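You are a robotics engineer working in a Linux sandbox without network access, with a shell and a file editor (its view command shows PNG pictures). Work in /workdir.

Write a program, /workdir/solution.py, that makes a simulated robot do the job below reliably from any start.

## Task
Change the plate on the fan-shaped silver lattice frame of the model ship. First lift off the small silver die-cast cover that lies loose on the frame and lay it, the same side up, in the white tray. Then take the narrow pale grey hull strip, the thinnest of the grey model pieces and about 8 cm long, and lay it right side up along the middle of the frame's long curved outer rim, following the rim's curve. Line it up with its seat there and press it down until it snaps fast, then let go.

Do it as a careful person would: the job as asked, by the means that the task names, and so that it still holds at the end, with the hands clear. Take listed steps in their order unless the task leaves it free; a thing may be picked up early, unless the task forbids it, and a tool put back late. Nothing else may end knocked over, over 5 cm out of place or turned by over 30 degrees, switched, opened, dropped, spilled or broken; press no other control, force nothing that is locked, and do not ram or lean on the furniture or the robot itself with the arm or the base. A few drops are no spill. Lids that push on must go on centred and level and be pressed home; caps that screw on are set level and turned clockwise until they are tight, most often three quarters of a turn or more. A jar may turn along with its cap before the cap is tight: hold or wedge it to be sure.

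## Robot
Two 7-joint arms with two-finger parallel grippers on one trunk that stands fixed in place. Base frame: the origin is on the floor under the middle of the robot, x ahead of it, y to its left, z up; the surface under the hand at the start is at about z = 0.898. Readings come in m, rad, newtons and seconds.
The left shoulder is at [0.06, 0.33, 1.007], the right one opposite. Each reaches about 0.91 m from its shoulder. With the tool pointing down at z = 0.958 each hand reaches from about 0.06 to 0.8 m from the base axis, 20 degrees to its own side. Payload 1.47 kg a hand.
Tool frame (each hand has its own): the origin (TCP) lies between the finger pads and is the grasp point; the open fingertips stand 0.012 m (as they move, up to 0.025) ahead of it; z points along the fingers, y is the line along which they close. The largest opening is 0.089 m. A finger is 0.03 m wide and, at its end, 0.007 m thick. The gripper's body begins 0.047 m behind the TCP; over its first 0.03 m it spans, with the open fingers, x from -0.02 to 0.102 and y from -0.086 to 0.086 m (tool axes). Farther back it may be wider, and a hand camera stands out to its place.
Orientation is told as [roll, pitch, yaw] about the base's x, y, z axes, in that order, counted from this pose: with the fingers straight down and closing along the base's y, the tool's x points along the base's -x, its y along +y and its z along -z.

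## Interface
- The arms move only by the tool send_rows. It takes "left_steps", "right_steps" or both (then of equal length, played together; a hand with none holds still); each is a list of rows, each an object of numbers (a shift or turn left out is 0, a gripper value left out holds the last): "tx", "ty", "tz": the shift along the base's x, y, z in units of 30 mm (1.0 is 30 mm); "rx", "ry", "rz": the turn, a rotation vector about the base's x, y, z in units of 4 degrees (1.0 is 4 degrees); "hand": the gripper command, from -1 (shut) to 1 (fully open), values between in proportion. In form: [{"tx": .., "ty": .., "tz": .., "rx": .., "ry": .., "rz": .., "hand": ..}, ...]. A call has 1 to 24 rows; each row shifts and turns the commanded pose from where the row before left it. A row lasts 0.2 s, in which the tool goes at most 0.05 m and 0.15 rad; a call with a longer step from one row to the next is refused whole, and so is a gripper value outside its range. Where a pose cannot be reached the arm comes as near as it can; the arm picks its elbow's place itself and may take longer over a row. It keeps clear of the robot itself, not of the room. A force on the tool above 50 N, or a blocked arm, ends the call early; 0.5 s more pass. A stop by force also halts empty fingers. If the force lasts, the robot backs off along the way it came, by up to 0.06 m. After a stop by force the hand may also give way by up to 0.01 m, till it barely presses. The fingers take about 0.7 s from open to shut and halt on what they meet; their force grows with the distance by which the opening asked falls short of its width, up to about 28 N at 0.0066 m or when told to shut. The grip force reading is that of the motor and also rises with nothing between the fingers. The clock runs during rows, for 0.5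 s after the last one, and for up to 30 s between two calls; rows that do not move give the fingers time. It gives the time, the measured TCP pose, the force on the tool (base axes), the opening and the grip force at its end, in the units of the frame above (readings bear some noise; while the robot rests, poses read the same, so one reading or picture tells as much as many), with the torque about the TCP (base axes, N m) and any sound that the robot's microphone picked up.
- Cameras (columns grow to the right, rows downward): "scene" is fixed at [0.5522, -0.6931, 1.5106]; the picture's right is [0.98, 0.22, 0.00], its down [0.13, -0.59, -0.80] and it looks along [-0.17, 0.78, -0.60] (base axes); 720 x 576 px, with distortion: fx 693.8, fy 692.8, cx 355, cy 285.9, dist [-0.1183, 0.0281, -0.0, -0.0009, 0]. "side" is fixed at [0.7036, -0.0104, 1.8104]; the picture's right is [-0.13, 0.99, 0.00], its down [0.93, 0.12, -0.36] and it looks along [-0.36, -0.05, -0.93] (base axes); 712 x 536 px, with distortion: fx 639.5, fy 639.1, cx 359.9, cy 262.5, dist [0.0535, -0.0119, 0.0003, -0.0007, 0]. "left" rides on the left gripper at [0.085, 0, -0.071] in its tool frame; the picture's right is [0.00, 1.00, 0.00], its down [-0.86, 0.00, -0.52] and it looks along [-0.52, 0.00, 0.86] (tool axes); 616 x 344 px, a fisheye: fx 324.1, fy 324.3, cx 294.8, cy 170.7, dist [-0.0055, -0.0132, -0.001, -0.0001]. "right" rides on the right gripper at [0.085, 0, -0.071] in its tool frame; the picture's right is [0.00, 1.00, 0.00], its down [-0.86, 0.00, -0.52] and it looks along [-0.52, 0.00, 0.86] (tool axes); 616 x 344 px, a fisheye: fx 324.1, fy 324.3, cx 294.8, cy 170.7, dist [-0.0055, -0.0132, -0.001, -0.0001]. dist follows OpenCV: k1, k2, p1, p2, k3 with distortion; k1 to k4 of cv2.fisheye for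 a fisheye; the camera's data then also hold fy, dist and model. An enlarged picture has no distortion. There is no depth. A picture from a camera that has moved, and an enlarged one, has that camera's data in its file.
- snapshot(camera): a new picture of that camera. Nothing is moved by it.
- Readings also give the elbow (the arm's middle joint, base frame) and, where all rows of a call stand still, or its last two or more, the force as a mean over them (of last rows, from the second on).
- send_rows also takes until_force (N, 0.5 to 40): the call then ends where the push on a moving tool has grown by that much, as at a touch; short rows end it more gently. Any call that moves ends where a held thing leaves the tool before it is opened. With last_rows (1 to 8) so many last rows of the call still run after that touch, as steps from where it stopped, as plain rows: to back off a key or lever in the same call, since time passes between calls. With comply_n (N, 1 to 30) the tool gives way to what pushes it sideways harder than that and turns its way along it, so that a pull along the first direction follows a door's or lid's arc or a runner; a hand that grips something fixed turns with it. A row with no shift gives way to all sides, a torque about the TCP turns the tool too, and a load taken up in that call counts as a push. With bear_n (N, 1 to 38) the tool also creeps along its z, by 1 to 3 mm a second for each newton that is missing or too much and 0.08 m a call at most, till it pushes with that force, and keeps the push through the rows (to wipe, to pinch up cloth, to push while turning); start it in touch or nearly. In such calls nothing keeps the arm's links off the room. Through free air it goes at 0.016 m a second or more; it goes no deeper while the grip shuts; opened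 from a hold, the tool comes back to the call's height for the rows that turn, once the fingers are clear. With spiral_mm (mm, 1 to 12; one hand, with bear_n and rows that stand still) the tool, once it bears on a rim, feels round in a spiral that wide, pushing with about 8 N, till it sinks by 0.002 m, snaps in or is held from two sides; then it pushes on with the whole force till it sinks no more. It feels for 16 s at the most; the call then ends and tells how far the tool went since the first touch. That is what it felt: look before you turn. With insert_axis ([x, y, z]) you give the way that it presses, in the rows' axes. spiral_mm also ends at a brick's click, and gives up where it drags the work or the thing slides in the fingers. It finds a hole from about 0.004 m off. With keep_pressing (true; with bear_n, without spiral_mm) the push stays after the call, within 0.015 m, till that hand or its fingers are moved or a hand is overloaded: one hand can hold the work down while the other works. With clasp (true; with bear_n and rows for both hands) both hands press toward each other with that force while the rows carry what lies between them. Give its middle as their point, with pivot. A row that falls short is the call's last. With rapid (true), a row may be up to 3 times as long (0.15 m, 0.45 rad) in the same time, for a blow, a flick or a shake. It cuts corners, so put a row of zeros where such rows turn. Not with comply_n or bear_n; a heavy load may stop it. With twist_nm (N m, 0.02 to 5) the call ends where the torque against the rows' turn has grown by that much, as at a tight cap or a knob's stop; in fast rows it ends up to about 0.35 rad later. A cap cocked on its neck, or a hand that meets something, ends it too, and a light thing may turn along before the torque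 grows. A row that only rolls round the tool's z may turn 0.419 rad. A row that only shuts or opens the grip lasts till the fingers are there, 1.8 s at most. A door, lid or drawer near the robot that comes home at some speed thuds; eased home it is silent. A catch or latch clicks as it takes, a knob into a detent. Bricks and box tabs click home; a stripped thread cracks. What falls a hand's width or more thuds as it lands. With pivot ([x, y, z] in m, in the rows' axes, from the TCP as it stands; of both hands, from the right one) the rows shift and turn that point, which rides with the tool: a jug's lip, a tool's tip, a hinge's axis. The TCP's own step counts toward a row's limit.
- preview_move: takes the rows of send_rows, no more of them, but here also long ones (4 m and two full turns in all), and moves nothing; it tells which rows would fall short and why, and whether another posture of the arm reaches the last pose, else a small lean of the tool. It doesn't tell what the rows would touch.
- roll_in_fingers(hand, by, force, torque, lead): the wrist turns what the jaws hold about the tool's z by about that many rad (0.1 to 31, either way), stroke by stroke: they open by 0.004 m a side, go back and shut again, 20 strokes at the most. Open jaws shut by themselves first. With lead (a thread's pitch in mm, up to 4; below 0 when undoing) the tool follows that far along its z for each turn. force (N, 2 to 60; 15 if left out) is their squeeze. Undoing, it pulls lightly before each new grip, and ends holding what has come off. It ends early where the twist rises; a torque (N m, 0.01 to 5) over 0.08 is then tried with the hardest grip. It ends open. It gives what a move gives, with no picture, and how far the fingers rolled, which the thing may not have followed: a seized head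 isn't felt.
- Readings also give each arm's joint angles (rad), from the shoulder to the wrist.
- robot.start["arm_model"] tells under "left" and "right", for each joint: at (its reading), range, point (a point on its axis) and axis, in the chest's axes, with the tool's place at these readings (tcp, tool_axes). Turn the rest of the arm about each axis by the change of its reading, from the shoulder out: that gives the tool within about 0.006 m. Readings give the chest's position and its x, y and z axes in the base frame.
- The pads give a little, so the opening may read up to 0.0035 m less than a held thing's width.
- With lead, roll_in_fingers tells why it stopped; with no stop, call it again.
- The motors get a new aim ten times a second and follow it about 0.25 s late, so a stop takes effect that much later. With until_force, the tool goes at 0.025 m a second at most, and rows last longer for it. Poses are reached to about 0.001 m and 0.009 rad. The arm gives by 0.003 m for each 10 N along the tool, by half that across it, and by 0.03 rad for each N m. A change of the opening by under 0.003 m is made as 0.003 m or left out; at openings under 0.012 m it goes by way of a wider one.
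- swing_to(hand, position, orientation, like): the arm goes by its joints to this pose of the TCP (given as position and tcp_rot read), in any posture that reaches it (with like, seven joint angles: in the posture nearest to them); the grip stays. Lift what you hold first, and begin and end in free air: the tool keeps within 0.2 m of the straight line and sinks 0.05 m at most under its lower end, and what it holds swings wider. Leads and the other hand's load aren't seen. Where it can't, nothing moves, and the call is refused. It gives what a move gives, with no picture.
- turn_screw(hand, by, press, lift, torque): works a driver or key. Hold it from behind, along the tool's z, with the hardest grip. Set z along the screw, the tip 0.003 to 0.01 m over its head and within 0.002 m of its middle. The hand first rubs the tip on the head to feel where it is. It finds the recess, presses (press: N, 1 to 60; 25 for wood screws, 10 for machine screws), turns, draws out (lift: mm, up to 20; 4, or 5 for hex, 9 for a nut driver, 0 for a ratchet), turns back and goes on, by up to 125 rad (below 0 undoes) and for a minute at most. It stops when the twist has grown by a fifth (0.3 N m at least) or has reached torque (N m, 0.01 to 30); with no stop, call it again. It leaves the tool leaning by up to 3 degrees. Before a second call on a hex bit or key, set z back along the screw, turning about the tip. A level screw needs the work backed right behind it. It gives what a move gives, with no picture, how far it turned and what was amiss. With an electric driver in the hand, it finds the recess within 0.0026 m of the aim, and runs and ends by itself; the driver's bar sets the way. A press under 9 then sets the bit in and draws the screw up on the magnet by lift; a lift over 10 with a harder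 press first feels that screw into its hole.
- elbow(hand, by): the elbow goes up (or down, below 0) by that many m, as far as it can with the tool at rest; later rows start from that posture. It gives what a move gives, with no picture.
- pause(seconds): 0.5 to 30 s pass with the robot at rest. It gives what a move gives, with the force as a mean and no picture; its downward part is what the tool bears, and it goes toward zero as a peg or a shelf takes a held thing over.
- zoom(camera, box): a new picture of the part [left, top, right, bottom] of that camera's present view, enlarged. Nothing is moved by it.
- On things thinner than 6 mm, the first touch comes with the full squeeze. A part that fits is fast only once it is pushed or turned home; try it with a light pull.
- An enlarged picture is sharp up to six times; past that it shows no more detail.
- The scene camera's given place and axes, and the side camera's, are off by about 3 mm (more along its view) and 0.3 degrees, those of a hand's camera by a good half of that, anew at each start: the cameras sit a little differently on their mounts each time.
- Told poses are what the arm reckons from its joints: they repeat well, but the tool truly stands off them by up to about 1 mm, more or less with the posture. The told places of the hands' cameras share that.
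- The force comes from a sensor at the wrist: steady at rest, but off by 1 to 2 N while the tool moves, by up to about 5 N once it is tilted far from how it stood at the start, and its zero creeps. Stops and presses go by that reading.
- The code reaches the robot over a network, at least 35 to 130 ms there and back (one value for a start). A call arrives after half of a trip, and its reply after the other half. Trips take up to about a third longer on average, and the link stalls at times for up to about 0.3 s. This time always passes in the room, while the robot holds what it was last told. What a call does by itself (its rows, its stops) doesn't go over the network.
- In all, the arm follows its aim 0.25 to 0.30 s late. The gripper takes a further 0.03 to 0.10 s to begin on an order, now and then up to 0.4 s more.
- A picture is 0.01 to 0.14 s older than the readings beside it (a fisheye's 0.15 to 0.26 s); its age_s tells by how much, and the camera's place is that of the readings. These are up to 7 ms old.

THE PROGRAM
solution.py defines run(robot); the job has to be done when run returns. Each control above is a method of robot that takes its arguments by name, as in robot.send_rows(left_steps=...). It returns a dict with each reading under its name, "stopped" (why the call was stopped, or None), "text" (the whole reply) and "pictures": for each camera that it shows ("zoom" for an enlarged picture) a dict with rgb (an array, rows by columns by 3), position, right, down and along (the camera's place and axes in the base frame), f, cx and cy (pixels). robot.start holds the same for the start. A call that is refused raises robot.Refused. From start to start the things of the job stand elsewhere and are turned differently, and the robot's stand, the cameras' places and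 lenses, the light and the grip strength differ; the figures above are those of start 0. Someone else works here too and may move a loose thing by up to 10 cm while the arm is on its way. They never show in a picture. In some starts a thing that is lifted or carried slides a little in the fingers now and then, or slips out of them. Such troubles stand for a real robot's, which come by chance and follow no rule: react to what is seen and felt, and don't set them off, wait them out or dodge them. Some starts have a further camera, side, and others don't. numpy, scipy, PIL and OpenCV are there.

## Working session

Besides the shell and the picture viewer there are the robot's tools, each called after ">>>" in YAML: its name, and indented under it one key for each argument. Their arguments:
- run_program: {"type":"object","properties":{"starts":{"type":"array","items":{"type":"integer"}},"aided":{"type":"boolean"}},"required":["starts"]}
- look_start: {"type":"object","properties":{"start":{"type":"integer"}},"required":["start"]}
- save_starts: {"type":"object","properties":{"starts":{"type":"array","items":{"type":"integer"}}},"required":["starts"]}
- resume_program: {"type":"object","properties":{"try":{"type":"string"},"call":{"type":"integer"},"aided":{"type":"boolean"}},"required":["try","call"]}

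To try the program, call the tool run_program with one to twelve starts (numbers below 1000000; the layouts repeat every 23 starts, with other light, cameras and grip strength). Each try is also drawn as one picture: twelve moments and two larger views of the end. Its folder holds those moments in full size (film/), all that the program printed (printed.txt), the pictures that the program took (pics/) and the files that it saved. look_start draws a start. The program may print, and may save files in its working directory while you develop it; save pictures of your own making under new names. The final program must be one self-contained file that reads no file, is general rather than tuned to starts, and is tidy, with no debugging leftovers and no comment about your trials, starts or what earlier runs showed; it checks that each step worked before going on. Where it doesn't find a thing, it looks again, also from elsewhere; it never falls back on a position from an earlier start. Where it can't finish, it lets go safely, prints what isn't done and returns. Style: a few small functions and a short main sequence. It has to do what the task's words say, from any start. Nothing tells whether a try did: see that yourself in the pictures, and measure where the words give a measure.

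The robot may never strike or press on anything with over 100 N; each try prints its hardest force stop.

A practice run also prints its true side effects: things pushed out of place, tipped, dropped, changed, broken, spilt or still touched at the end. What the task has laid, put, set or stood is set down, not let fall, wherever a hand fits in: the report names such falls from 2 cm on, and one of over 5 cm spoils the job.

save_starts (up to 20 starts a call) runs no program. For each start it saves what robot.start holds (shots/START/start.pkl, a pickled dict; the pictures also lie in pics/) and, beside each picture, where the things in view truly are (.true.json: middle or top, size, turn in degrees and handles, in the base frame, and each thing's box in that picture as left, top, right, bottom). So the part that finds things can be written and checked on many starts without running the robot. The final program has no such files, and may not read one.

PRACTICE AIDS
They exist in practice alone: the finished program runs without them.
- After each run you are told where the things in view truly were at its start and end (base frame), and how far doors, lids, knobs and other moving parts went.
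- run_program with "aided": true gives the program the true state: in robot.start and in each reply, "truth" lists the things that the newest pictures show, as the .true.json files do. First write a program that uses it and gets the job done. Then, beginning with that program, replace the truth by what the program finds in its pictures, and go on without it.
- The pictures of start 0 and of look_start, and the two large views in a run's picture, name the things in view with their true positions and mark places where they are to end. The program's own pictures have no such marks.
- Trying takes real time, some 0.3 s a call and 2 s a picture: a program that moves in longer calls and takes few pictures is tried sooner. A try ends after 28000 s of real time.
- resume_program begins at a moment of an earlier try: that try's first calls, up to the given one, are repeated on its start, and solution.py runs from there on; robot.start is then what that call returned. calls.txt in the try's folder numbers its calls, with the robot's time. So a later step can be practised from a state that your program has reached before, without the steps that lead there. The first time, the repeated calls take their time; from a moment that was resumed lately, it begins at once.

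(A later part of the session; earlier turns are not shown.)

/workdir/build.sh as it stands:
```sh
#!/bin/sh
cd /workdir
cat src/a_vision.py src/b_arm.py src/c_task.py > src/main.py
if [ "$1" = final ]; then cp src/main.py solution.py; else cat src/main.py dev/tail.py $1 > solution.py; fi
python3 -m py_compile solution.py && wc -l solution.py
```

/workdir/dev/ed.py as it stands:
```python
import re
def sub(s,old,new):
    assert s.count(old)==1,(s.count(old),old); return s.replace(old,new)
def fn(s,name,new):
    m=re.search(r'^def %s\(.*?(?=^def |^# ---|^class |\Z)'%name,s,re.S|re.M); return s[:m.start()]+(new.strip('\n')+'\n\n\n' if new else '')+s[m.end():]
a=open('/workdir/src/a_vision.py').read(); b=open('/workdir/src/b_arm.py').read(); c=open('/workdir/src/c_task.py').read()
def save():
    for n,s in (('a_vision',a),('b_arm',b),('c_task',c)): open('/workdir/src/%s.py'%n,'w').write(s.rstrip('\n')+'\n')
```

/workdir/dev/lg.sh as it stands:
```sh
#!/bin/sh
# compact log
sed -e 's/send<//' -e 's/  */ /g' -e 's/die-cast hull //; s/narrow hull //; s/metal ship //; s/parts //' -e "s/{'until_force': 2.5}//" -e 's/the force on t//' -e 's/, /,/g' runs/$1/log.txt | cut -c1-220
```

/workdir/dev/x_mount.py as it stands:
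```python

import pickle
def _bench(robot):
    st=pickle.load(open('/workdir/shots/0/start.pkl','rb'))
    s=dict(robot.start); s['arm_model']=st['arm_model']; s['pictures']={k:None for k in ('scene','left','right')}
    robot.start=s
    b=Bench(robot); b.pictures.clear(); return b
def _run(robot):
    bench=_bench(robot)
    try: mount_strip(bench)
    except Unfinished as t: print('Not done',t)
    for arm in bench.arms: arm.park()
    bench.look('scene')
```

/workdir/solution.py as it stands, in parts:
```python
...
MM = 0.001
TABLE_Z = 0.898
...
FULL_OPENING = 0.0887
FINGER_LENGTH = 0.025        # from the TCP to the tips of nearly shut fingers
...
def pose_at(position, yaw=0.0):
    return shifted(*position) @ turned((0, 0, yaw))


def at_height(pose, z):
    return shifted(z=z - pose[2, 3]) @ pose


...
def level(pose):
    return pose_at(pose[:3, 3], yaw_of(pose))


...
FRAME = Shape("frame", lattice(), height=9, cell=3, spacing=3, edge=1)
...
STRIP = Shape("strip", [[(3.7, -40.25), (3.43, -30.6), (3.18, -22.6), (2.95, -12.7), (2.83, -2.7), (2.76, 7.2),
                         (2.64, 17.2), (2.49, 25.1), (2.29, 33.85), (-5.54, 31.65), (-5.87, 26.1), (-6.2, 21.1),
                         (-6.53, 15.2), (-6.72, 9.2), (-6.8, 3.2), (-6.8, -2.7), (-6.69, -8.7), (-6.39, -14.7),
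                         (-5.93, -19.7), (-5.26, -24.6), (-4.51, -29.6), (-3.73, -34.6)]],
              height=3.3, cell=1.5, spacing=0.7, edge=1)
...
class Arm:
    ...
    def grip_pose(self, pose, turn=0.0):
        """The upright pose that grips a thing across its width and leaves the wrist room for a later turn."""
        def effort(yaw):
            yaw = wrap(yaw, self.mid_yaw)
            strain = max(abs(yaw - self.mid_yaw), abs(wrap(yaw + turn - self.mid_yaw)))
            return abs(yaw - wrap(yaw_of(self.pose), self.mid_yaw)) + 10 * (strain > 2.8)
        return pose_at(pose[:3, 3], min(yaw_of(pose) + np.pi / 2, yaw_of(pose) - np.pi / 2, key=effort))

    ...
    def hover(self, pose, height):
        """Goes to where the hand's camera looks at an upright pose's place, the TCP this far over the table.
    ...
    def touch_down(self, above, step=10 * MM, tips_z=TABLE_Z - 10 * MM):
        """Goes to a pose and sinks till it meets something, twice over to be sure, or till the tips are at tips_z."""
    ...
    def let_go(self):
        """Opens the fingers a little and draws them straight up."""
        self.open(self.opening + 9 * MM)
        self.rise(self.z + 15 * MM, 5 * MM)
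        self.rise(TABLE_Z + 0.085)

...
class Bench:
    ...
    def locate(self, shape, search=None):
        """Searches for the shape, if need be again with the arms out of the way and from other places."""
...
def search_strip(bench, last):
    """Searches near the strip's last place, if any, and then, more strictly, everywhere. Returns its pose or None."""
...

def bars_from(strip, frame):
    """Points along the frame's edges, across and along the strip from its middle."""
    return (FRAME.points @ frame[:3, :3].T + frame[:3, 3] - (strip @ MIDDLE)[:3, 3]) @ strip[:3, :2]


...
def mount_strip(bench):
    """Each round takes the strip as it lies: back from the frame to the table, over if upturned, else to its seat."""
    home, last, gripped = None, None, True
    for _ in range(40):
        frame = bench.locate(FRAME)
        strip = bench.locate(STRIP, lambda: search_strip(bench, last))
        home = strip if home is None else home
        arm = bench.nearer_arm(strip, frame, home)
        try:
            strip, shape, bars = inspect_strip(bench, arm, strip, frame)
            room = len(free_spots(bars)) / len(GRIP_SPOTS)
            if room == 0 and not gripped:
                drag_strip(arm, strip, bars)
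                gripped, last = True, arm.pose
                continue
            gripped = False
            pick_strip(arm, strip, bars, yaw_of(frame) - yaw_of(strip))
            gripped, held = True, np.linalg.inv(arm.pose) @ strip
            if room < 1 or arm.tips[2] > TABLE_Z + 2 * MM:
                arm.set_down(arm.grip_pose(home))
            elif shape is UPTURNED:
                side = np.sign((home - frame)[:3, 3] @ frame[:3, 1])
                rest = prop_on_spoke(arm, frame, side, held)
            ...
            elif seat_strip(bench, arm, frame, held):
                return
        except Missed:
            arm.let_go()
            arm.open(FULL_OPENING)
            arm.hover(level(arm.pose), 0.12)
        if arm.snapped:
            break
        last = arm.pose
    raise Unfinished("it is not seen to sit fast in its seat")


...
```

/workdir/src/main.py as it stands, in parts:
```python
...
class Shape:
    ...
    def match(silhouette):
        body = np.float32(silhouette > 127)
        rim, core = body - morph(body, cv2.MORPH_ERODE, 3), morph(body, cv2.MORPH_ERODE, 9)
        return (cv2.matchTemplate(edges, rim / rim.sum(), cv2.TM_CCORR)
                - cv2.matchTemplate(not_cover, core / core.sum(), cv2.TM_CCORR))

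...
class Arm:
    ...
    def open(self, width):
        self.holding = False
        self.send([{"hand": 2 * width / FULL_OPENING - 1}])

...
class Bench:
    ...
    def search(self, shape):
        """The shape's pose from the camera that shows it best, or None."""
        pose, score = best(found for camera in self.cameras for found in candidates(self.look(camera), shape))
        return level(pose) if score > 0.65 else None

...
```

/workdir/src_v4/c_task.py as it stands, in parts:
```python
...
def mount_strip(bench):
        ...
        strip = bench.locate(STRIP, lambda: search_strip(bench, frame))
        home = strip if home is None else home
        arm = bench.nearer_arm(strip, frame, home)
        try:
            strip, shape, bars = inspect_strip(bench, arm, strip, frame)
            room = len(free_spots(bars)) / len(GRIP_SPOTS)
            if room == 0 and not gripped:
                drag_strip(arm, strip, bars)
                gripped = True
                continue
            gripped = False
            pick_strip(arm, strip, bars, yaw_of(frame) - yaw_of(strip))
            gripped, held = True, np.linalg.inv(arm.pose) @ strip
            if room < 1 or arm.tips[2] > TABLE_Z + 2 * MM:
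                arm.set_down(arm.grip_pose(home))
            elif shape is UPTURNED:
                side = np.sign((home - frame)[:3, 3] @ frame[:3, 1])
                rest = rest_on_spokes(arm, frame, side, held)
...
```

```bash
cd /workdir && sh dev/lg.sh 071_start79; ls runs/071_start79/pics | grep png
```

```text
 TRUE cover ([0.668,-0.004,0.909],-92.0,0)
 TRUE tray ([0.67,0.0],-90.0)
 TRUE frame ([0.427,-0.05,0.903],-90.0,0)
 TRUE strip ([0.443,0.045,0.915],-85.0,156)
 1 89.6 L open n=1 p=[449.4,42.8,941.6] rot=[0.4,-0.3,90.0] F=[-0.4,0.0,0.1] op=15.1 g=0 
 TRUE strip ([0.438,0.045,0.914],-85.0,156)
 2 91.1 L follow n=4 p=[450.1,42.2,957.8] rot=[0.3,-0.3,90.0] F=[-0.1,0.0,0.1] op=15.1 g=0 
 TRUE strip ([0.439,0.045,0.93],-85.0,156)
 3 91.9 L follow n=1 p=[449.2,42.8,982.1] rot=[0.3,-0.3,90.0] F=[-0.4,0.0,0.2] op=15.1 g=0 
 TRUE strip ([0.438,0.045,0.955],-85.0,156)
 4 snapshot {'camera': 'left'}
 5 93.0 L open n=1 p=[449.4,42.7,982.3] rot=[0.3,-0.3,90.0] F=[-0.1,0.3,0.0] op=24.0 g=0 
 TRUE strip ([0.434,0.045,0.955],-85.0,156)
 6 94.6 L follow n=5 p=[399.8,200.2,982.4] rot=[0.0,0.1,90.0] F=[-0.5,0.3,0.2] op=24.0 g=0 
 TRUE strip ([0.384,0.202,0.955],-85.0,156)
 7 snapshot {'camera': 'left'}
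 8 zoom {'camera': 'left','box': [166,162,426,292]}
 9 snapshot {'camera': 'scene'}
 10 zoom {'camera': 'scene','box': [416,360,520,413]}
 11 96.4 L follow n=4 p=[400.1,200.4,943.6] rot=[0.1,-0.1,90.0] F=[-0.3,-0.1,0.5] op=24.0 g=0 
 TRUE strip ([0.384,0.203,0.916],-85.0,156)
 12 101.2 L touch_down n=24  p=[400.4,200.4,925.5] rot=[0.1,0.0,90.0] F=[-0.2,0.0,0.7] op=24.0 g=0 STOP  
 TRUE strip ([0.386,0.203,0.899],-87.0,177)
 13 102.4 L touch_down n=13  p=[400.6,200.3,925.4] rot=[0.1,0.0,90.0] F=[-0.4,-0.1,1.1] op=24.0 g=0 STOP  
 14 snapshot {'camera': 'left'}
 15 103.7 L follow n=3 p=[400.1,200.1,935.5] rot=[0.0,0.0,90.0] F=[-0.5,0.0,0.3] op=24.0 g=0 
 TRUE strip ([0.386,0.203,0.899],-87.0,178)
 16 snapshot {'camera': 'left'}
 17 104.6 L follow n=1 p=[400.2,200.2,935.3] rot=[0.1,0.0,90.0] F=[-0.4,0.0,0.1] op=24.0 g=0 
 18 107.8 L touch_down n=23  p=[400.8,200.0,925.6] rot=[0.1,0.0,90.0] F=[-0.5,0.3,0.7] op=24.0 g=0 STOP  
 TRUE strip ([0.386,0.203,0.899],-87.0,177)
 19 108.9 L touch_down n=13  p=[400.9,199.9,925.7] rot=[0.1,0.0,90.0] F=[-0.2,0.1,0.4] op=24.0 g=0 STOP  
 TRUE strip ([0.386,0.203,0.899],-87.0,178)
 20 110.7 L _run n=6 {'bear_n': 6} p=[401.1,200.1,925.3] rot=[0.1,0.1,90.0] F=[-2.3,1.6,6.4] op=24.4 g=1 
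 TRUE strip ([0.386,0.203,0.899],-87.0,177)
 21 snapshot {'camera': 'left'}
 22 112.0 L follow n=3 p=[400.1,200.4,932.0] rot=[0.0,0.0,90.0] F=[-0.4,-0.1,0.2] op=24.0 g=0 
 TRUE strip ([0.386,0.203,0.899],-87.0,178)
 23 112.8 L follow n=1 p=[400.1,200.5,935.6] rot=[0.0,0.0,90.0] F=[-0.3,0.0,0.2] op=24.0 g=0 
 24 snapshot {'camera': 'left'}
071_left.png
075_left.png
076_zoom.png
077_scene.png
078_zoom.png
083_left.png
085_left.png
091_left.png
094_left.png
```

```bash
cd /workdir && python3 - <<'EOF'
import cv2, numpy as np
d='runs/071_start79/pics/'
ims=[cv2.imread(d+n) for n in ('075_left.png','076_zoom.png','078_zoom.png','085_left.png')]
ims=[cv2.resize(i,(616,344)) for i in ims]
cv2.imwrite('m0.png',np.vstack([np.hstack(ims[:2]),np.hstack(ims[2:])]))
EOF
```

```text
(no output)
```

View /workdir/m0.png

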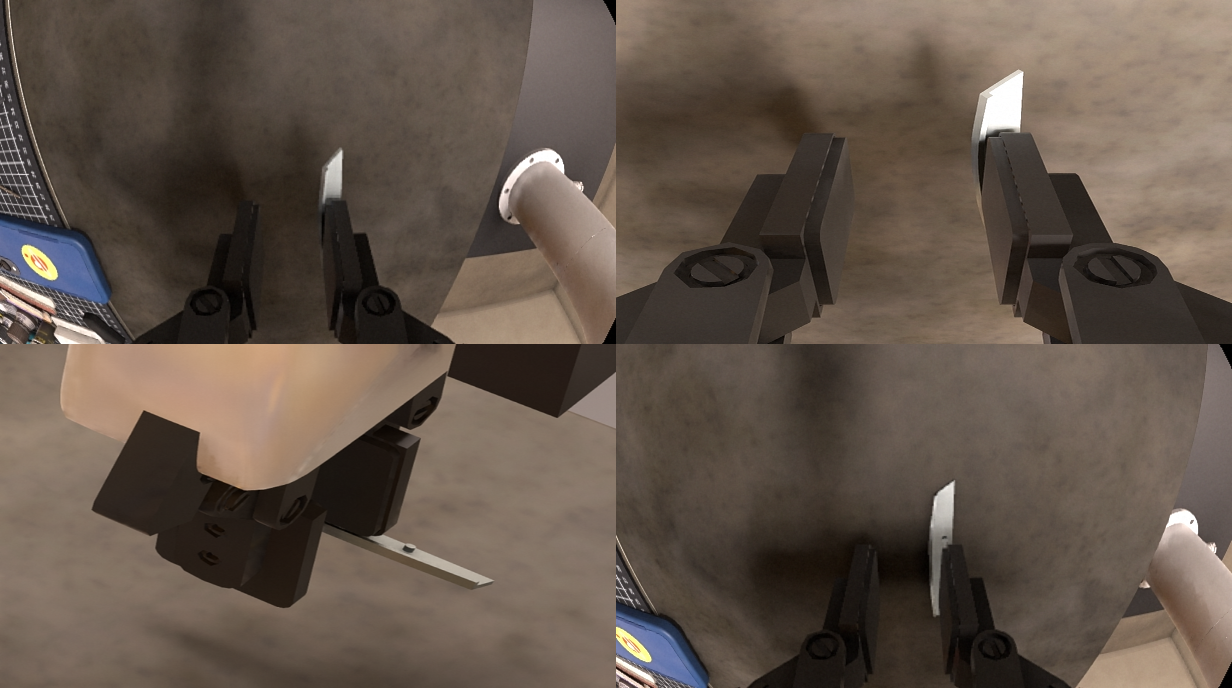

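```bash
cd /workdir && sh dev/lg.sh 070_start79 | sed -n '118,300p' | grep -v "TRUE\|snapshot" | cut -c1-150 | head -120; grep -c "touch_down" runs/070_start79/log.txt; grep -n "touch_down" runs/070_start79/log.txt | cut -c1-140 | tail -8
```

```text
 find frame (529.3 -48.8 904.2 | 0.11 -0.23 0.49) 0.64 0.44
 find frame (512.6 -52.7 904.6 | 0.01 -0.01 0.09) 0.83 0.58
 find frame (518.9 -49.3 907.2 | 0.06 -0.02 0.15) 0.52 0.33
 find frame (518.9 -49.3 910.3 | -0.03 0.06 0.01) 0.71 0.60
 find strip (475.9 -53.1 900.6 | 0.01 0.04 -90.59) 0.70 0.57
 findg strip (476.1 -52.8 900.8 | 0.00 0.04 -90.69) 0.69 0.53
 find strip (506.7 4.4 901.3 | -0.03 -0.02 -169.96) 0.70 0.68
 find strip (514.5 -16.0 902.4 | 0.00 0.01 -174.79) 0.61 0.48
 find strip (448.1 6.4 901.1 | 0.00 -0.01 -76.08) 0.61 0.59
 findg strip (463.8 -50.7 901.1 | -0.00 -0.00 -91.25) 0.71 0.64
 63 zoom {'camera': 'side','box': [288,298,357,332]}
 findZ strip (466.4 -109.6 901.3 | 0.37 -0.53 74.07) 0.61 0.52
 findZ UPT (460.4 -108.2 900.4 | -0.10 -1.32 75.89) 0.57 0.49
 findZg strip (456.3 -107.0 901.3 | 0.29 0.66 74.06) 0.60 0.53
 findZg UPT (460.7 -108.3 900.5 | -0.13 -0.49 75.94) 0.59 0.51
 64 zoom {'camera': 'scene','box': [225,329,318,375]}
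 findZ strip (478.5 -52.1 901.1 | -4.04 13.21 -94.15) 0.55 0.48
 findZ UPT (474.5 -52.6 900.5 | -5.48 13.50 -94.02) 0.54 0.50
 findZg strip (475.2 -52.2 900.8 | 3.60 15.69 -87.02) 0.53 0.52
 findZg UPT (474.7 -52.5 900.4 | -6.35 15.71 -95.16) 0.53 0.51
 65 zoom {'camera': 'side','box': [320,288,389,323]}
 findZ strip (438.9 -48.2 901.2 | 0.16 0.18 89.11) 0.58 0.54
 findZ UPT (436.7 -48.1 900.5 | 0.05 0.02 90.69) 0.49 0.48
 findZg strip (442.6 -48.2 901.3 | 0.04 0.14 89.03) 0.61 0.41
 findZg UPT (438.0 -48.2 900.5 | 0.06 0.08 90.72) 0.56 0.42
 66 zoom {'camera': 'side','box': [286,284,355,318]}
 findZ strip (447.0 -103.8 900.6 | -0.20 -34.26 74.80) 0.58 0.52
 findZ UPT (444.9 -105.9 899.9 | -0.10 34.29 -104.44) 0.49 0.48
 findZg strip (447.1 -48.3 901.1 | -0.27 0.31 89.08) 0.44 0.39
 findZg UPT (448.5 -49.1 900.5 | 0.60 0.18 -89.07) 0.44 0.41
 67 zoom {'camera': 'scene','box': [284,317,376,363]}
 findZ strip (391.4 30.2 900.4 | -5.51 24.62 -63.22) 0.46 0.42
 findZ UPT (402.8 36.7 899.6 | -6.61 24.73 -62.35) 0.46 0.42
 findZg strip (388.1 31.5 900.4 | 5.08 -32.36 116.34) 0.46 0.42
 findZg UPT (386.8 30.6 899.7 | 0.53 -32.80 120.73) 0.45 0.42
 68 zoom {'camera': 'scene','box': [314,321,406,367]}
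 findZ strip (389.7 29.1 900.3 | -5.36 24.50 -63.05) 0.45 0.44
 findZ UPT (392.3 -14.3 900.6 | -11.24 19.50 -82.55) 0.47 0.45
 findZg strip (385.9 30.2 900.4 | 0.31 -32.47 119.46) 0.46 0.45
 findZg UPT (388.6 -15.4 899.9 | -2.61 23.10 -76.52) 0.46 0.45
 find strip (475.9 -53.1 900.6 | 0.01 0.04 -90.59) 0.71 0.66
 findg strip (476.1 -52.8 900.8 | 0.00 0.04 -90.69) 0.69 0.61
 find strip (506.7 4.4 901.3 | -0.03 -0.02 -169.96) 0.70 0.60
 findg strip (621.1 331.0 901.6 | 0.01 0.00 157.05) 0.78 0.63
 find strip (514.6 -16.0 902.3 | 0.00 0.01 -174.77) 0.59 0.48
 findg strip (707.8 92.4 901.1 | -0.00 0.00 89.62) 0.41 0.40
 find strip (265.5 308.5 901.2 | 0.00 -0.01 -1.18) 0.78 0.75
 findg strip (860.0 235.8 901.4 | -0.00 -0.00 -144.44) 0.77 0.71
 69 zoom {'camera': 'right','box': [572,221,616,242]}
 findZ strip (632.3 361.4 901.6 | -4.10 -0.16 155.75) 0.43 0.31
 findZ UPT (611.5 318.1 900.5 | -9.27 -4.74 154.01) 0.30 0.27
 findZg strip (654.7 271.5 901.2 | 2.27 8.47 89.21) 0.32 0.25
 findZg UPT (659.8 269.8 900.9 | 5.25 -9.16 -106.73) 0.26 0.22
 70 zoom {'camera': 'side','box': [510,487,579,521]}
 findZ strip (862.9 232.4 901.5 | -0.31 1.66 -143.56) 0.36 0.28
 findZ UPT (861.8 234.0 900.7 | -2.52 0.65 -141.49) 0.36 0.28
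 findZg strip (863.0 239.3 902.5 | 3.38 -6.29 36.76) 0.46 0.43
 findZg UPT (864.1 238.4 901.3 | -0.96 -6.87 38.40) 0.39 0.25
 71 zoom {'camera': 'side','box': [288,298,357,332]}
 findZ strip (466.8 -109.7 901.3 | 0.35 -0.55 74.08) 0.59 0.52
 findZ UPT (460.4 -108.1 900.4 | -0.13 -1.25 75.90) 0.57 0.49
 findZg strip (456.9 -107.2 901.5 | 2.94 0.05 73.78) 0.63 0.51
 findZg UPT (460.8 -108.3 900.5 | -0.15 -0.42 75.96) 0.58 0.47
 72 zoom {'camera': 'scene','box': [225,329,318,375]}
 findZ strip (478.5 -52.1 901.1 | -3.97 13.06 -94.08) 0.55 0.48
 findZ UPT (474.4 -52.6 900.4 | -5.23 13.60 -93.80) 0.53 0.49
 findZg strip (474.8 -52.2 900.9 | 4.35 15.84 -86.22) 0.55 0.53
 findZg UPT (474.8 -52.4 900.6 | -7.17 15.67 -95.95) 0.57 0.48
 73 zoom {'camera': 'right','box': [554,257,598,279]}
 findZ strip (723.8 210.3 901.4 | 4.06 2.07 32.12) 0.41 0.38
 findZ UPT (723.7 215.9 900.4 | -5.67 2.52 12.62) 0.45 0.30
 findZg strip (722.8 214.4 901.2 | -0.78 1.13 20.79) 0.51 0.21
 findZg UPT (724.3 213.9 900.6 | -3.25 1.42 17.26) 0.45 0.21
 74 zoom {'camera': 'scene','box': [203,306,292,351]}
 findZ strip (472.6 -52.1 901.1 | -3.05 13.92 -93.17) 0.57 0.49
 findZ UPT (472.5 -52.7 900.4 | -4.67 14.28 -93.38) 0.64 0.46
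 findZg strip (472.9 -52.0 901.1 | -3.39 16.27 -93.68) 0.60 0.49
 findZg UPT (472.6 -52.5 900.4 | -5.47 16.30 -94.43) 0.66 0.48
 75 113.4 L follow n=12 p=[330.6,450.8,1166.7] rot=[-0.1,0.1,-0.2] F=[-0.1,0.1,0.3] op=88.3 g=0 
 76 swing_to left
 find strip (430.4 -50.3 900.9 | 0.01 -0.03 89.40) 0.59 0.58
 findg strip (418.4 -49.8 900.7 | -0.00 -0.04 89.23) 0.70 0.66
 find strip (489.6 69.5 901.1 | 0.01 0.02 21.34) 0.78 0.70
 find strip (447.9 64.0 901.2 | 0.00 -0.01 118.93) 0.73 0.72
 findg strip (350.8 8.8 901.2 | 0.00 -0.01 119.87) 0.73 0.63
 find strip (442.2 71.8 901.1 | 0.00 0.01 118.96) 0.68 0.66
 findg strip (490.0 63.1 901.0 | 0.00 0.01 -157.34) 0.63 0.49
 81 zoom {'camera': 'left','box': [0,97,70,133]}
 findZ strip (387.6 -17.1 901.3 | 1.31 -5.51 102.16) 0.53 0.50
 findZ UPT (391.9 -16.8 900.8 | -0.75 -5.07 106.74) 0.54 0.52
 findZg strip (385.6 -17.8 901.3 | 1.34 -6.22 102.15) 0.56 0.50
 findZg UPT (389.1 -17.9 900.6 | -1.58 -5.92 108.05) 0.59 0.55
 82 118.1 L open n=1 p=[330.0,449.9,1167.8] rot=[0.1,0.1,0.0] F=[-0.6,0.2,0.4] op=24.4 g=0 
 83 121.3 L follow n=13 p=[388.8,-17.8,956.3] rot=[0.1,-0.1,18.1] F=[-0.3,0.4,0.8] op=24.4 g=0 
 85 zoom {'camera': 'left','box': [162,120,422,250]}
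 findZ strip (367.9 25.6 898.1 | 3.00 -15.89 -62.08) 0.45 0.38
 findZ UPT (365.3 28.2 897.1 | -2.67 15.85 119.43) 0.46 0.42
 findZg strip (396.0 0.1 902.8 | -2.77 2.48 -75.91) 0.35 0.30
 findZg UPT (394.9 4.6 901.9 | 2.48 -0.59 110.06) 0.38 0.28
 86 122.8 L follow n=1 p=[388.4,-17.9,967.2] rot=[0.0,-0.1,18.0] F=[-0.6,0.1,0.1] op=24.4 g=0 
 87 123.8 L follow n=2 p=[388.9,-18.1,1008.6] rot=[0.0,-0.1,18.0] F=[-0.2,0.1,0.0] op=24.4 g=0 
 89 zoom {'camera': 'left','box': [192,85,395,186]}
 findZ strip (362.9 25.6 898.3 | -1.38 19.85 118.78) 0.43 0.42
 findZ UPT (364.0 26.4 897.5 | -2.26 19.39 119.75) 0.42 0.42
 findZg strip (422.7 18.2 901.4 | -0.62 -0.06 105.52) 0.32 0.22
 findZg UPT (415.4 16.2 901.2 | 3.58 -1.21 105.48) 0.30 0.21
 90 125.4 L open n=1 p=[389.0,-18.2,1008.6] rot=[0.0,-0.1,18.0] F=[-0.3,0.0,0.1] op=33.6 g=0 
 91 126.6 L follow n=3 p=[388.9,-18.1,1023.9] rot=[0.0,-0.1,18.0] F=[-0.5,0.0,0.2] op=33.6 g=0 
 92 127.8 L open n=1 p=[388.9,-18.2,1023.7] rot=[0.0,-0.1,18.0] F=[-0.4,0.2,0.1] op=88.8 g=0 
 93 128.6 L follow n=1 p=[389.2,-18.3,1018.3] rot=[0.0,-0.1,18.0] F=[-0.1,0.2,0.3] op=88.8 g=0 
 find frame (529.3 -48.8 904.1 | 0.12 -0.26 0.49) 0.83 0.57
 find frame (512.6 -52.8 904.7 | -0.04 0.04 0.11) 0.81 0.54
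 find frame (516.7 -49.9 907.6 | -0.03 -0.02 0.14) 0.79 0.51
 find frame (518.9 -49.2 910.1 | -0.02 0.03 0.02) 0.75 0.56
 find strip (430.2 52.7 900.9 | -0.00 0.01 -60.65) 0.58 0.53
 findg strip (387.1 -128.9 901.2 | 0.00 -0.02 58.95) 0.54 0.53
 find strip (511.8 -68.7 900.8 | -0.01 -0.03 175.18) 0.71 0.67
 find strip (521.7 -51.7 900.2 | -0.00 -0.03 179.23) 0.54 0.41
 find strip (395.6 44.9 901.0 | -0.00 0.01 118.87) 0.74 0.59
 findg strip (395.2 -47.6 901.2 | -0.00 0.00 89.70) 0.65 0.64
6
26: 11  21.6 L send<touch_down n=17 {'until_force': 2.5} p=[460.3, -49.3, 931.1] rot=[0.1, -0.2, 89.9] F=[-0.1, 0.0, 0.3] op=42.4 g=0  
42: 20  39.7 L send<touch_down n=24 {'until_force': 2.5} p=[667.0, 0.9, 939.6] rot=[-3.6, 1.5, 89.5] F=[0.1, -0.3, 0.8] op=24.8 g=17  
44: 21  42.2 L send<touch_down n=24 {'until_force': 2.5} p=[666.5, 1.1, 933.2] rot=[-3.5, 1.7, 89.6] F=[-0.5, 0.2, 0.7] op=24.8 g=16 STOP th
46: 22  43.5 L send<touch_down n=20 {'until_force': 2.5} p=[666.4, 1.1, 933.2] rot=[-3.5, 1.7, 89.6] F=[0.0, 0.3, 0.8] op=24.8 g=16 STOP the
99: 48  81.5 L send<touch_down n=24 {'until_force': 2.5} p=[402.6, 202.0, 922.8] rot=[0.3, -0.2, 90.0] F=[-0.3, 0.0, 0.5] op=23.6 g=0 STOP t
100: 49  82.8 L send<touch_down n=10 {'until_force': 2.5} p=[402.5, 202.1, 922.8] rot=[0.3, -0.2, 90.0] F=[-0.1, -0.1, 0.3] op=24.0 g=0 STOP
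```

```bash
cd /workdir && python3 - <<'EOF'
import re
L=open('runs/070_start79/log.txt').read().splitlines()
z=0;lastz=[]
for i,l in enumerate(L):
    if ' zoom ' in l: z+=1; lastz=[]; cam=re.search(r"'camera': '(\w+)'",l).group(1)
    if 'findZ' in l: lastz.append(l.split()[0]+':'+l.split(')')[1].split()[0])
    m=re.match(r'\s*(\d+)\s+([\d.]+) ([LR]) send<open.*op=2[34]\.',l)
    if m:
        nx=[k for k in L[i+1:i+6] if 'follow' in k]
        print(m.group(1),m.group(2),m.group(3),'zooms',z,cam,lastz,re.search(r'p=(\[.*?\])',nx[-1]).group(1) if nx else ''); z=0
EOF
tail -5 runs/070_start79/log.txt | cut -c1-200
```

```text
1537 1715.9 L send<open n=1  p=[418.1, -49.5, 1023.2] rot=[0.0, 0.1, -7.0] F=[0.2, 0.0, 0.2] op=88.8 g=0  
1538 1716.8 L send<follow n=1  p=[418.4, -49.5, 1017.8] rot=[0.0, 0.1, -7.0] F=[0.1, 0.4, 0.3] op=88.8 g=0  
Not done: snapping the strip onto the rim (it is not seen to sit fast in its seat).
1539 1720.2 L send<follow n=14  p=[330.3, 450.7, 1168.2] rot=[-0.4, 0.2, 0.2] F=[0.0, 0.1, 0.3] op=88.8 g=0  
1540 swing_to leftTraceback (most recent call last):
  File "<stdin>", line 10, in <module>
NameError: name 'cam' is not defined
```

```bash
cd /workdir && python3 - <<'EOF'
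import re
L=open('runs/070_start79/log.txt').read().splitlines()
z=0;lastz=[];cam=''
for i,l in enumerate(L):
    if ' zoom ' in l: z+=1; lastz=[]; cam=re.search(r"'camera': '(\w+)'",l).group(1)
    if 'findZ' in l: lastz.append(l.split(')')[1].split()[0])
    m=re.match(r'\s*(\d+)\s+([\d.]+) ([LR]) send<open.*op=2[34]\.',l)
    if m:
        nx=[k for k in L[i+1:i+6] if 'follow' in k]
        print(m.group(1),m.group(3),'z',z,cam,' '.join(lastz),re.search(r'p=(\[.*?\])',nx[-1]).group(1) if nx else ''); z=0
EOF
```

```text
13 L z 0   [557.3, -26.0, 949.3]
43 L z 1 scene 0.96 0.74 [411.9, 201.9, 956.5]
82 L z 14 left 0.53 0.54 0.56 0.59 [388.8, -17.8, 956.3]
119 L z 17 scene 0.51 0.50 0.55 0.56 [496.9, -49.2, 955.8]
174 L z 30 scene 0.50 0.53 0.59 0.55 [415.4, -49.2, 956.1]
194 L z 6 scene 0.47 0.57 0.52 0.56 [373.5, -125.4, 955.8]
271 L z 43 scene 0.59 0.56 0.56 0.50 [419.6, -48.8, 957.3]
326 L z 30 scene 0.48 0.54 0.57 0.54 [414.8, -48.6, 955.9]
347 L z 7 scene 0.46 0.51 0.51 0.55 [372.4, -123.5, 956.4]
384 L z 17 scene 0.50 0.55 0.56 0.55 [490.8, -50.5, 956.5]
420 L z 16 left 0.55 0.56 0.54 0.57 [371.1, 17.4, 956.6]
442 L z 8 scene 0.60 0.59 0.56 0.48 [395.1, -49.8, 956.8]
520 L z 44 scene 0.50 0.57 0.56 0.58 [408.4, -52.7, 956.9]
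636 L z 68 scene 0.53 0.54 0.58 0.50 [446.5, 66.0, 956.6]
655 L z 5 scene 0.50 0.49 0.55 0.53 [486.6, -48.9, 956.2]
690 L z 15 scene 0.53 0.53 0.55 0.53 [469.1, -49.2, 958.2]
712 L z 7 scene 0.53 0.55 0.54 0.55 [454.9, -49.7, 955.5]
732 L z 6 scene 0.54 0.52 0.57 0.53 [414.7, -49.0, 956.2]
752 L z 6 scene 0.49 0.54 0.53 0.56 [374.0, -125.3, 955.8]
787 L z 15 scene 0.51 0.54 0.55 0.53 [477.7, -48.9, 956.6]
806 L z 5 side 0.50 0.43 0.44 0.57 [401.3, 45.1, 955.4]
826 L z 6 scene 0.50 0.51 0.58 0.55 [419.5, -49.6, 955.8]
846 L z 6 scene 0.49 0.56 0.56 0.56 [416.4, -145.4, 956.5]
884 L z 18 scene 0.55 0.52 0.55 0.55 [496.3, -49.4, 955.5]
905 L z 7 scene 0.51 0.51 0.55 0.52 [488.9, -49.6, 955.0]
961 L z 31 scene 0.54 0.56 0.52 0.57 [496.2, -49.4, 956.8]
998 L z 17 left 0.55 0.59 0.54 0.58 [465.6, -60.8, 957.2]
1016 L z 4 side 0.51 0.45 0.58 0.49 [412.9, 54.7, 955.3]
1051 L z 15 left 0.55 0.56 0.54 0.55 [368.8, 16.8, 955.4]
1072 L z 7 scene 0.62 0.54 0.55 0.53 [417.8, -50.2, 956.1]
1111 L z 19 left 0.54 0.58 0.57 0.55 [390.0, -18.7, 956.8]
1146 L z 15 scene 0.51 0.52 0.54 0.56 [497.6, -48.5, 956.8]
1181 L z 15 scene 0.53 0.53 0.54 0.56 [496.5, -48.7, 957.5]
1237 L z 31 scene 0.50 0.55 0.55 0.52 [414.8, -49.1, 955.8]
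1257 L z 6 scene 0.48 0.53 0.52 0.55 [373.3, -125.3, 956.2]
1278 L z 7 scene 0.55 0.57 0.56 0.53 [411.0, -51.1, 957.1]
1300 L z 8 scene 0.58 0.55 0.59 0.52 [372.0, -123.5, 955.3]
1375 L z 41 scene 0.58 0.55 0.57 0.46 [418.9, -49.1, 957.1]
1396 L z 7 scene 0.48 0.54 0.50 0.56 [377.0, -125.4, 956.1]
1450 L z 29 scene 0.49 0.49 0.56 0.55 [415.6, -49.4, 956.1]
1527 L z 43 scene 0.52 0.59 0.58 0.53 [418.7, -49.3, 957.1]
```

```bash
cd /workdir && cp -r src src_v6 && python3 - <<'EOF'
exec(open('dev/ed.py').read())
c=sub(c,'''def bars_from(strip, frame):''','''def find_again(bench, arm, home):
    """Finds the strip after a hand left it. Out of sight, it may hang from a fingertip, so these dab the table."""
    last = arm.pose
    if (strip := search_strip(bench, last)) is not None:
        return strip
    arm.open(24 * MM)
    with suppress(Missed):
        arm.touch_down(at_height(arm.grip_pose(home), TABLE_Z + FINGER_LENGTH + 25 * MM), 20 * MM)
    arm.let_go()
    return bench.locate(STRIP, lambda: search_strip(bench, last))


def bars_from(strip, frame):''')
c=sub(c,'''    home, last, gripped = None, None, True
    for _ in range(40):
        frame = bench.locate(FRAME)
        strip = bench.locate(STRIP, lambda: search_strip(bench, last))
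        home = strip if home is None else home
''','''    home, arm, gripped = bench.locate(STRIP, lambda: search_strip(bench, None)), None, True
    for _ in range(40):
        strip = find_again(bench, arm, home) if arm else home
        frame = bench.locate(FRAME)
''')
c=sub(c,'''                gripped, last = True, arm.pose
''','''                gripped = True
''')
c=sub(c,'''            break
        last = arm.pose
''','''            break
''')
save()
EOF
cat > dev/withhome.sh <<'EOF'
#!/bin/sh
# withhome.sh homeX homeY armIndex   (resume right after a loss)
cd /workdir; ./build.sh dev/x_mount.py
sed -i "s/home, arm, gripped = bench.locate(STRIP, lambda: search_strip(bench, None)), None, True/home, arm, gripped = pose_at(($1, $2, 0.9), 0), bench.arms[$3], True; arm.let_go(); arm.open(FULL_OPENING); arm.hover(level(arm.pose), 0.12)/" solution.py; grep -c "gripped = pose_at" solution.py
EOF
sh dev/withhome.sh 0.401 0.202 0
```

```text
891 solution.py
1
```

>>> resume_program:
  try: "070_start79"
  call: 53
  aided: true

```text
start 79: the program ran to its end; ended at 569 s after 330 calls; force stops 0; side effects: none; picture: runs/072_start79/film.png
truly, at the start (base frame, m): die-cast hull cover middle [0.458, -0.051, 0.912], turned -90.0 degrees; parts tray top [0.67, 0.0, 0.903], turned -90.0 degrees; metal ship frame middle [0.427, -0.05, 0.903], turned -90.0 degrees; narrow hull strip middle [0.399, 0.198, 0.899], turned -90.0 degrees; strip of black tape middle [0.599, -0.161, 0.9], turned -90.0 degrees; nipper handle middle [0.661, -0.177, 0.904], turned to -0.0 degrees (shut 0.0, open 16.0); tweezers middle [0.646, 0.13, 0.905], turned -21.0 degrees; parts tray middle [0.67, 0.0, 0.91], turned -90.0 degrees; tweezers leg middle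 [0.641, 0.138, 0.905], turned to -0.0 degrees (shut 0.0, open 5.0); computer mouse middle [0.661, -0.287, 0.918], turned -78.0 degrees; phone middle [0.645, 0.293, 0.906], turned -96.0 degrees; sprue nippers middle [0.707, -0.18, 0.904], turned -106.0 degrees; cable clip middle [0.607, 0.405, 0.906], turned -62.0 degrees; remote number 7 key middle [0.707, 0.231, 0.917], slid to -0.0 (shut 0.0, open 0.001); remote number 6 key middle [0.711, 0.207, 0.917], slid to -0.0 (shut 0.0, open 0.001); measuring cup middle [0.714, 0.16, 0.916], turned -90.0 degrees
truly, at the end (base frame, m): die-cast hull cover middle [0.668, -0.004, 0.909], turned -92.0 degrees; parts tray top [0.67, 0.0, 0.903], turned -90.0 degrees; metal ship frame middle [0.426, -0.054, 0.903], turned -88.0 degrees; model holder stand middle [0.61, -0.442, 0.93], turned -90.0 degrees; pipette middle [0.593, 0.508, 0.905], turned 8.0 degrees; bridge deck middle [0.398, 0.713, 0.907], turned -90.0 degrees; black pigment tub middle [0.584, -0.589, 0.922], turned -90.0 degrees; cable clip middle [0.607, 0.405, 0.906], turned -62.0 degrees; white charging plug middle [0.577, 0.569, 0.9], turned 180.0 degrees; work light key middle [0.623, 0.543, 0.936], slid to -0.0 (shut 0.0, open 0.001); mixing cup middle [0.631, 0.49, 0.92], turned -50.0 degrees; hand drill grip middle [0.647, -0.441, 0.914], turned -86.0 degrees; pocket work light middle [0.643, 0.538, 0.915], turned -90.0 degrees; lamp remote key middle [0.663, 0.443, 0.922], slid to -0.0 (shut 0.0, open 0.001); work light dimmer key middle [0.667, 0.543, 0.936], slid to -0.0 (shut 0.0, open 0.001); pink sanding stick middle [0.651, -0.385, 0.902], turned -28.0 degrees
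truly, parts that move: nipper handle turns from 0 (shut) to 16 (open) degrees: -0 at the start, -0 to -0 on the way, -0 at the end; tweezers leg turns from 0 (shut) to 5 (open) degrees: -0 at the start, -0 to -0 on the way, -0 at the end; remote number 7 key slides from 0 (shut) to 1 (open) mm: -0 at the start, -0 to -0 on the way, -0 at the end; remote number 6 key slides from 0 (shut) to 1 (open) mm: -0 at the start, -0 to -0 on the way, -0 at the end; starboard frame screw turns from 0 (shut) to 3240 (open) degrees: 0 at the start, 0 to 0 on the way, 0 at the end; port frame screw turns from 0 (shut) to 3240 (open) degrees: 0 at the start, 0 to 0 on the way, 0 at the end; remote number 5 key slides from 0 (shut) to 1 (open) mm: -0 at the start, -0 to -0 on the way, -0 at the end; remote number 4 key slides from 0 (shut) to 1 (open) mm: -0 at the start, -0 to -0 on the way, -0 at the end
slips 5 short 0
```

```bash
cd /workdir && sh dev/lg.sh 072_start79 | grep -v "find\|zoom\|snapshot\|fit " | cut -c1-150 | head -40; python3 dev/rounds.py 072_start79 | cut -c1-200 | tail -40; sh dev/lg.sh 072_start79 | grep "TRUE strip" | tail -1
```

```text
 TRUE cover ([0.668,-0.004,0.909],-92.0,0)
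 TRUE tray ([0.67,0.0],-90.0)
 TRUE frame ([0.427,-0.05,0.903],-90.0,0)
 TRUE strip ([0.478,-0.055,0.918],-91.0,0)
 1 90.7 L open n=1 p=[477.4,-51.1,941.1] rot=[0.0,0.1,90.0] F=[-0.4,-0.2,0.2] op=18.7 g=0 
 TRUE strip ([0.479,-0.057,0.907],-96.0,18)
 2 92.1 L follow n=4 p=[478.0,-51.8,957.2] rot=[0.0,0.1,90.0] F=[-0.2,-0.1,0.2] op=18.7 g=0 
 3 92.9 L follow n=1 p=[477.2,-51.3,981.9] rot=[0.1,0.0,90.0] F=[-0.2,0.0,-0.1] op=18.7 g=0 
 4 94.3 L open n=1 p=[477.5,-51.3,982.6] rot=[0.0,0.1,90.0] F=[-0.2,0.3,0.1] op=88.8 g=0 
 5 95.3 L follow n=1 p=[477.9,-51.0,1018.8] rot=[0.0,0.1,90.0] F=[-0.2,0.0,0.1] op=88.8 g=0 
 10 99.6 L open n=1 p=[477.8,-50.9,1018.3] rot=[0.0,0.1,90.0] F=[-0.3,0.0,0.2] op=24.4 g=0 
 11 100.6 L follow n=2 p=[483.5,-52.3,956.0] rot=[0.1,-0.5,84.2] F=[-0.3,0.1,0.4] op=24.4 g=0 
 14 102.1 L open n=1 p=[483.2,-52.3,956.0] rot=[0.1,-0.5,84.3] F=[-0.5,0.1,0.3] op=18.4 g=0 
 15 103.1 L follow n=2 p=[481.6,-41.6,943.2] rot=[0.0,0.3,84.3] F=[-0.7,-0.2,0.3] op=18.4 g=0 
 16 106.2 L touch_down n=24  p=[482.0,-42.0,932.1] rot=[0.0,0.3,84.3] F=[-0.3,0.0,0.5] op=18.4 g=0 STOP  
 17 107.5 L touch_down n=19  p=[482.2,-41.9,932.1] rot=[0.0,0.3,84.3] F=[-0.2,0.2,0.2] op=18.4 g=0 STOP  
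 18 108.3 L pick_strip n=1 p=[481.8,-42.3,932.1] rot=[-0.1,0.3,84.3] F=[-0.4,1.0,3.2] op=18.4 g=0 
 19 109.5 L open n=1 p=[481.2,-42.7,931.9] rot=[0.0,0.4,84.2] F=[-1.6,-0.1,3.0] op=9.6 g=19 
 TRUE strip ([0.48,-0.057,0.907],-96.0,18)
 20 111.1 L follow n=5 p=[481.8,-42.0,950.4] rot=[0.0,0.4,84.2] F=[-0.5,0.1,-0.2] op=9.6 g=18 
 TRUE strip ([0.481,-0.057,0.925],-95.0,18)
 21 114.2 L follow n=13 p=[400.9,202.8,950.1] rot=[0.1,-0.1,90.1] F=[-0.5,0.3,0.4] op=6.5 g=0 STOP the held thing left the tool; the commanded pose is
 TRUE strip ([0.415,0.157,0.899],-89.0,178)
 22 115.2 L open n=1 p=[401.0,202.5,950.1] rot=[0.1,-0.2,90.1] F=[-0.3,0.0,0.5] op=15.6 g=0 
 23 116.7 L follow n=4 p=[401.0,202.6,964.9] rot=[0.1,-0.2,90.1] F=[-0.5,-0.2,0.1] op=15.6 g=0 
 24 117.5 L follow n=1 p=[400.5,202.2,982.9] rot=[0.1,-0.1,90.1] F=[-0.6,0.2,0.1] op=15.6 g=0 
 25 118.9 L open n=1 p=[400.5,202.3,983.4] rot=[0.1,-0.2,90.1] F=[-0.3,0.1,0.1] op=88.8 g=0 
 26 119.9 L follow n=1 p=[400.8,202.5,1018.3] rot=[-0.1,0.2,90.1] F=[-0.4,0.4,0.2] op=88.8 g=0 
 31 124.0 L open n=1 p=[400.7,202.6,1017.8] rot=[-0.1,0.1,90.1] F=[-0.3,0.0,0.4] op=24.0 g=0 
 32 125.0 L follow n=2 p=[426.7,162.0,956.1] rot=[0.2,-0.2,90.7] F=[-0.3,-0.1,0.3] op=24.0 g=0 
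 35 126.4 L follow n=2 p=[417.3,159.8,942.9] rot=[0.0,-0.1,90.6] F=[-0.2,0.0,0.3] op=24.0 g=0 
 36 131.6 L touch_down n=24  p=[416.4,160.0,922.9] rot=[0.1,-0.1,90.6] F=[-0.5,0.3,0.8] op=24.0 g=0 STOP  
 37 132.8 L touch_down n=10  p=[416.7,159.9,922.9] rot=[0.1,-0.1,90.6] F=[-0.5,0.4,0.5] op=24.0 g=0 STOP  
 38 133.6 L pick_strip n=1 p=[416.9,159.8,922.9] rot=[0.0,-0.1,90.6] F=[-0.9,0.5,2.5] op=23.6 g=0 
 39 135.0 L open n=1 p=[416.9,159.7,922.7] rot=[0.0,0.0,90.6] F=[-0.8,0.3,3.6] op=9.2 g=18 
 TRUE strip ([0.416,0.157,0.899],-88.0,177)
 40 136.6 L follow n=5 p=[416.8,159.9,941.4] rot=[-0.1,0.0,90.6] F=[-0.4,0.1,0.3] op=9.2 g=18 
 TRUE strip ([0.416,0.157,0.918],-88.0,177)
 41 142.6 L follow n=24 p=[412.1,42.6,941.4] rot=[-0.2,0.1,-82.8] F=[-0.2,0.1,0.1] op=8.9 g=21 
 TRUE strip ([0.412,0.046,0.917],98.0,179)
072_start79 
19 L (479,-57,9|-96,18) z9 op9.6 LOST 6s 
39 L (415,157,1|-89,178) z-0 op9.2 14s 
54 LP (412,35,10|114,177) z7 op7.9 LOST 4s 
75 L (405,71,7|112,168) z-0 op9.6 11s 
95 L (400,196,1|89,178) z-0 op9.2 10s 
108 LP (407,32,10|114,177) z4 op7.9 LOST 8s brush brush 
130 L (389,239,1|111,178) z-0 op9.2 10s 
143 LP (406,33,10|116,177) z4 op8.4 10s 
162 L (402,182,1|-84,0) z-0 op9.6 LOST 4s 
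182 L (473,143,1|-99,178) z-0 op9.2 LOST 8s 
203 L (401,46,10|90,178) z9 op9.2 13s 
225 L (403,219,1|89,178) z-0 op8.9 8s 
247 L (411,30,10|122,177) z0 op9.6 11s 
267 L (404,213,1|92,178) z-0 op9.2 10s 
280 LP (408,31,10|116,177) z3 op7.9 11s 
299 L (401,184,1|-87,0) z-0 op9.6 12s snap 
end (512,-53,11|-87,0)
 TRUE strip ([0.512,-0.053,0.909],-87.0,0)
```

```bash
cd /workdir && sed -n '50,60p' runs/071_start79/calls.txt | cut -c1-150; sed -n '50,56p' runs/072_start79/calls.txt | cut -c1-150; sed -n '50,56p' runs/070_start79/calls.txt | cut -c1-150
cat >> solution.py <<'EOF'
_run0=_run
def _run(robot):
    t=[t for t in robot.start.get('truth',[]) if t['name']=='narrow hull strip']
    print('state',t and (t[0].get('centre'),t[0].get('tilt')))
    if t and t[0]['tilt']<100: print('Not done: state not reproduced'); return
    _run0(robot)
EOF
```

```text
50 83.6 s send_rows
51 84.6 s send_rows
52 86.2 s send_rows
53 88.6 s send_rows
54 89.6 s send_rows
55 91.1 s send_rows
56 91.9 s send_rows
57 92.0 s snapshot
58 93.0 s send_rows
59 94.6 s send_rows
60 94.7 s snapshot
50 83.6 s send_rows
51 84.6 s send_rows
52 86.2 s send_rows
53 89.6 s send_rows
54 90.7 s send_rows
55 92.1 s send_rows
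56 92.9 s send_rows
50 83.6 s send_rows
51 84.6 s send_rows
52 86.2 s send_rows
53 88.6 s send_rows
54 89.7 s send_rows
55 91.1 s send_rows
56 91.9 s send_rows
```

>>> resume_program:
  try: "071_start79"
  call: 53
  aided: true

```text
start 79: the program ran to its end; ended at 89 s after 0 calls; force stops 0; side effects: none; picture: runs/073_start79/film.png
truly, at the start (base frame, m): die-cast hull cover middle [0.458, -0.051, 0.912], turned -90.0 degrees; parts tray top [0.67, 0.0, 0.903], turned -90.0 degrees; metal ship frame middle [0.427, -0.05, 0.903], turned -90.0 degrees; narrow hull strip middle [0.399, 0.198, 0.899], turned -90.0 degrees; strip of black tape middle [0.599, -0.161, 0.9], turned -90.0 degrees; nipper handle middle [0.661, -0.177, 0.904], turned to -0.0 degrees (shut 0.0, open 16.0); tweezers middle [0.646, 0.13, 0.905], turned -21.0 degrees; parts tray middle [0.67, 0.0, 0.91], turned -90.0 degrees; tweezers leg middle [0.641, 0.138, 0.905], turned to -0.0 degrees (shut 0.0, open 5.0); computer mouse middle [0.661, -0.287, 0.918], turned -78.0 degrees; phone middle [0.645, 0.293, 0.906], turned -96.0 degrees; sprue nippers middle [0.707, -0.18, 0.904], turned -106.0 degrees; cable clip middle [0.607, 0.405, 0.906], turned -62.0 degrees; remote number 7 key middle [0.707, 0.231, 0.917], slid to -0.0 (shut 0.0, open 0.001); remote number 6 key middle [0.711, 0.207, 0.917], slid to -0.0 (shut 0.0, open 0.001); measuring cup middle [0.714, 0.16, 0.916], turned -90.0 degrees
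truly, at the end (base frame, m): die-cast hull cover middle [0.668, -0.004, 0.909], turned -92.0 degrees; parts tray top [0.67, 0.0, 0.903], turned -90.0 degrees; metal ship frame middle [0.427, -0.05, 0.903], turned -90.0 degrees; narrow hull strip middle [0.443, 0.075, 0.907], turned -77.0 degrees; tweezers middle [0.646, 0.13, 0.905], turned -21.0 degrees; parts tray middle [0.67, 0.0, 0.91], turned -90.0 degrees; tweezers leg middle [0.641, 0.138, 0.905], turned to -0.0 degrees (shut 0.0, open 5.0); strip of black tape middle [0.599, -0.161, 0.9], turned -90.0 degrees; nipper handle middle [0.661, -0.177, 0.904], turned to -0.0 degrees (shut 0.0, open 16.0); measuring cup middle [0.714, 0.16, 0.916], turned -90.0 degrees; wooden stick middle [0.723, 0.177, 0.911], turned 141.0 degrees; remote number 6 key middle [0.711, 0.207, 0.917], slid to -0.0 (shut 0.0, open 0.001); long screwdriver middle [0.693, 0.196, 0.904], turned 156.0 degrees; remote number 3 key middle [0.721, 0.204, 0.917], slid to -0.0 (shut 0.0, open 0.001); remote number 5 key middle [0.714, 0.217, 0.917], slid to -0.0 (shut 0.0, open 0.001); remote number 7 key middle [0.707, 0.231, 0.917], slid to -0.0 (shut 0.0, open 0.001)
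truly, parts that move: nipper handle turns from 0 (shut) to 16 (open) degrees: -0 at the start, -0 to -0 on the way, -0 at the end; tweezers leg turns from 0 (shut) to 5 (open) degrees: -0 at the start, -0 to -0 on the way, -0 at the end; remote number 7 key slides from 0 (shut) to 1 (open) mm: -0 at the start, -0 to -0 on the way, -0 at the end; remote number 6 key slides from 0 (shut) to 1 (open) mm: -0 at the start, -0 to -0 on the way, -0 at the end; remote number 3 key slides from 0 (shut) to 1 (open) mm: -0 at the start, -0 to -0 on the way, -0 at the end; remote number 5 key slides from 0 (shut) to 1 (open) mm: -0 at the start, -0 to -0 on the way, -0 at the end
Not done: state not reproduced
slips 0 short 0
```

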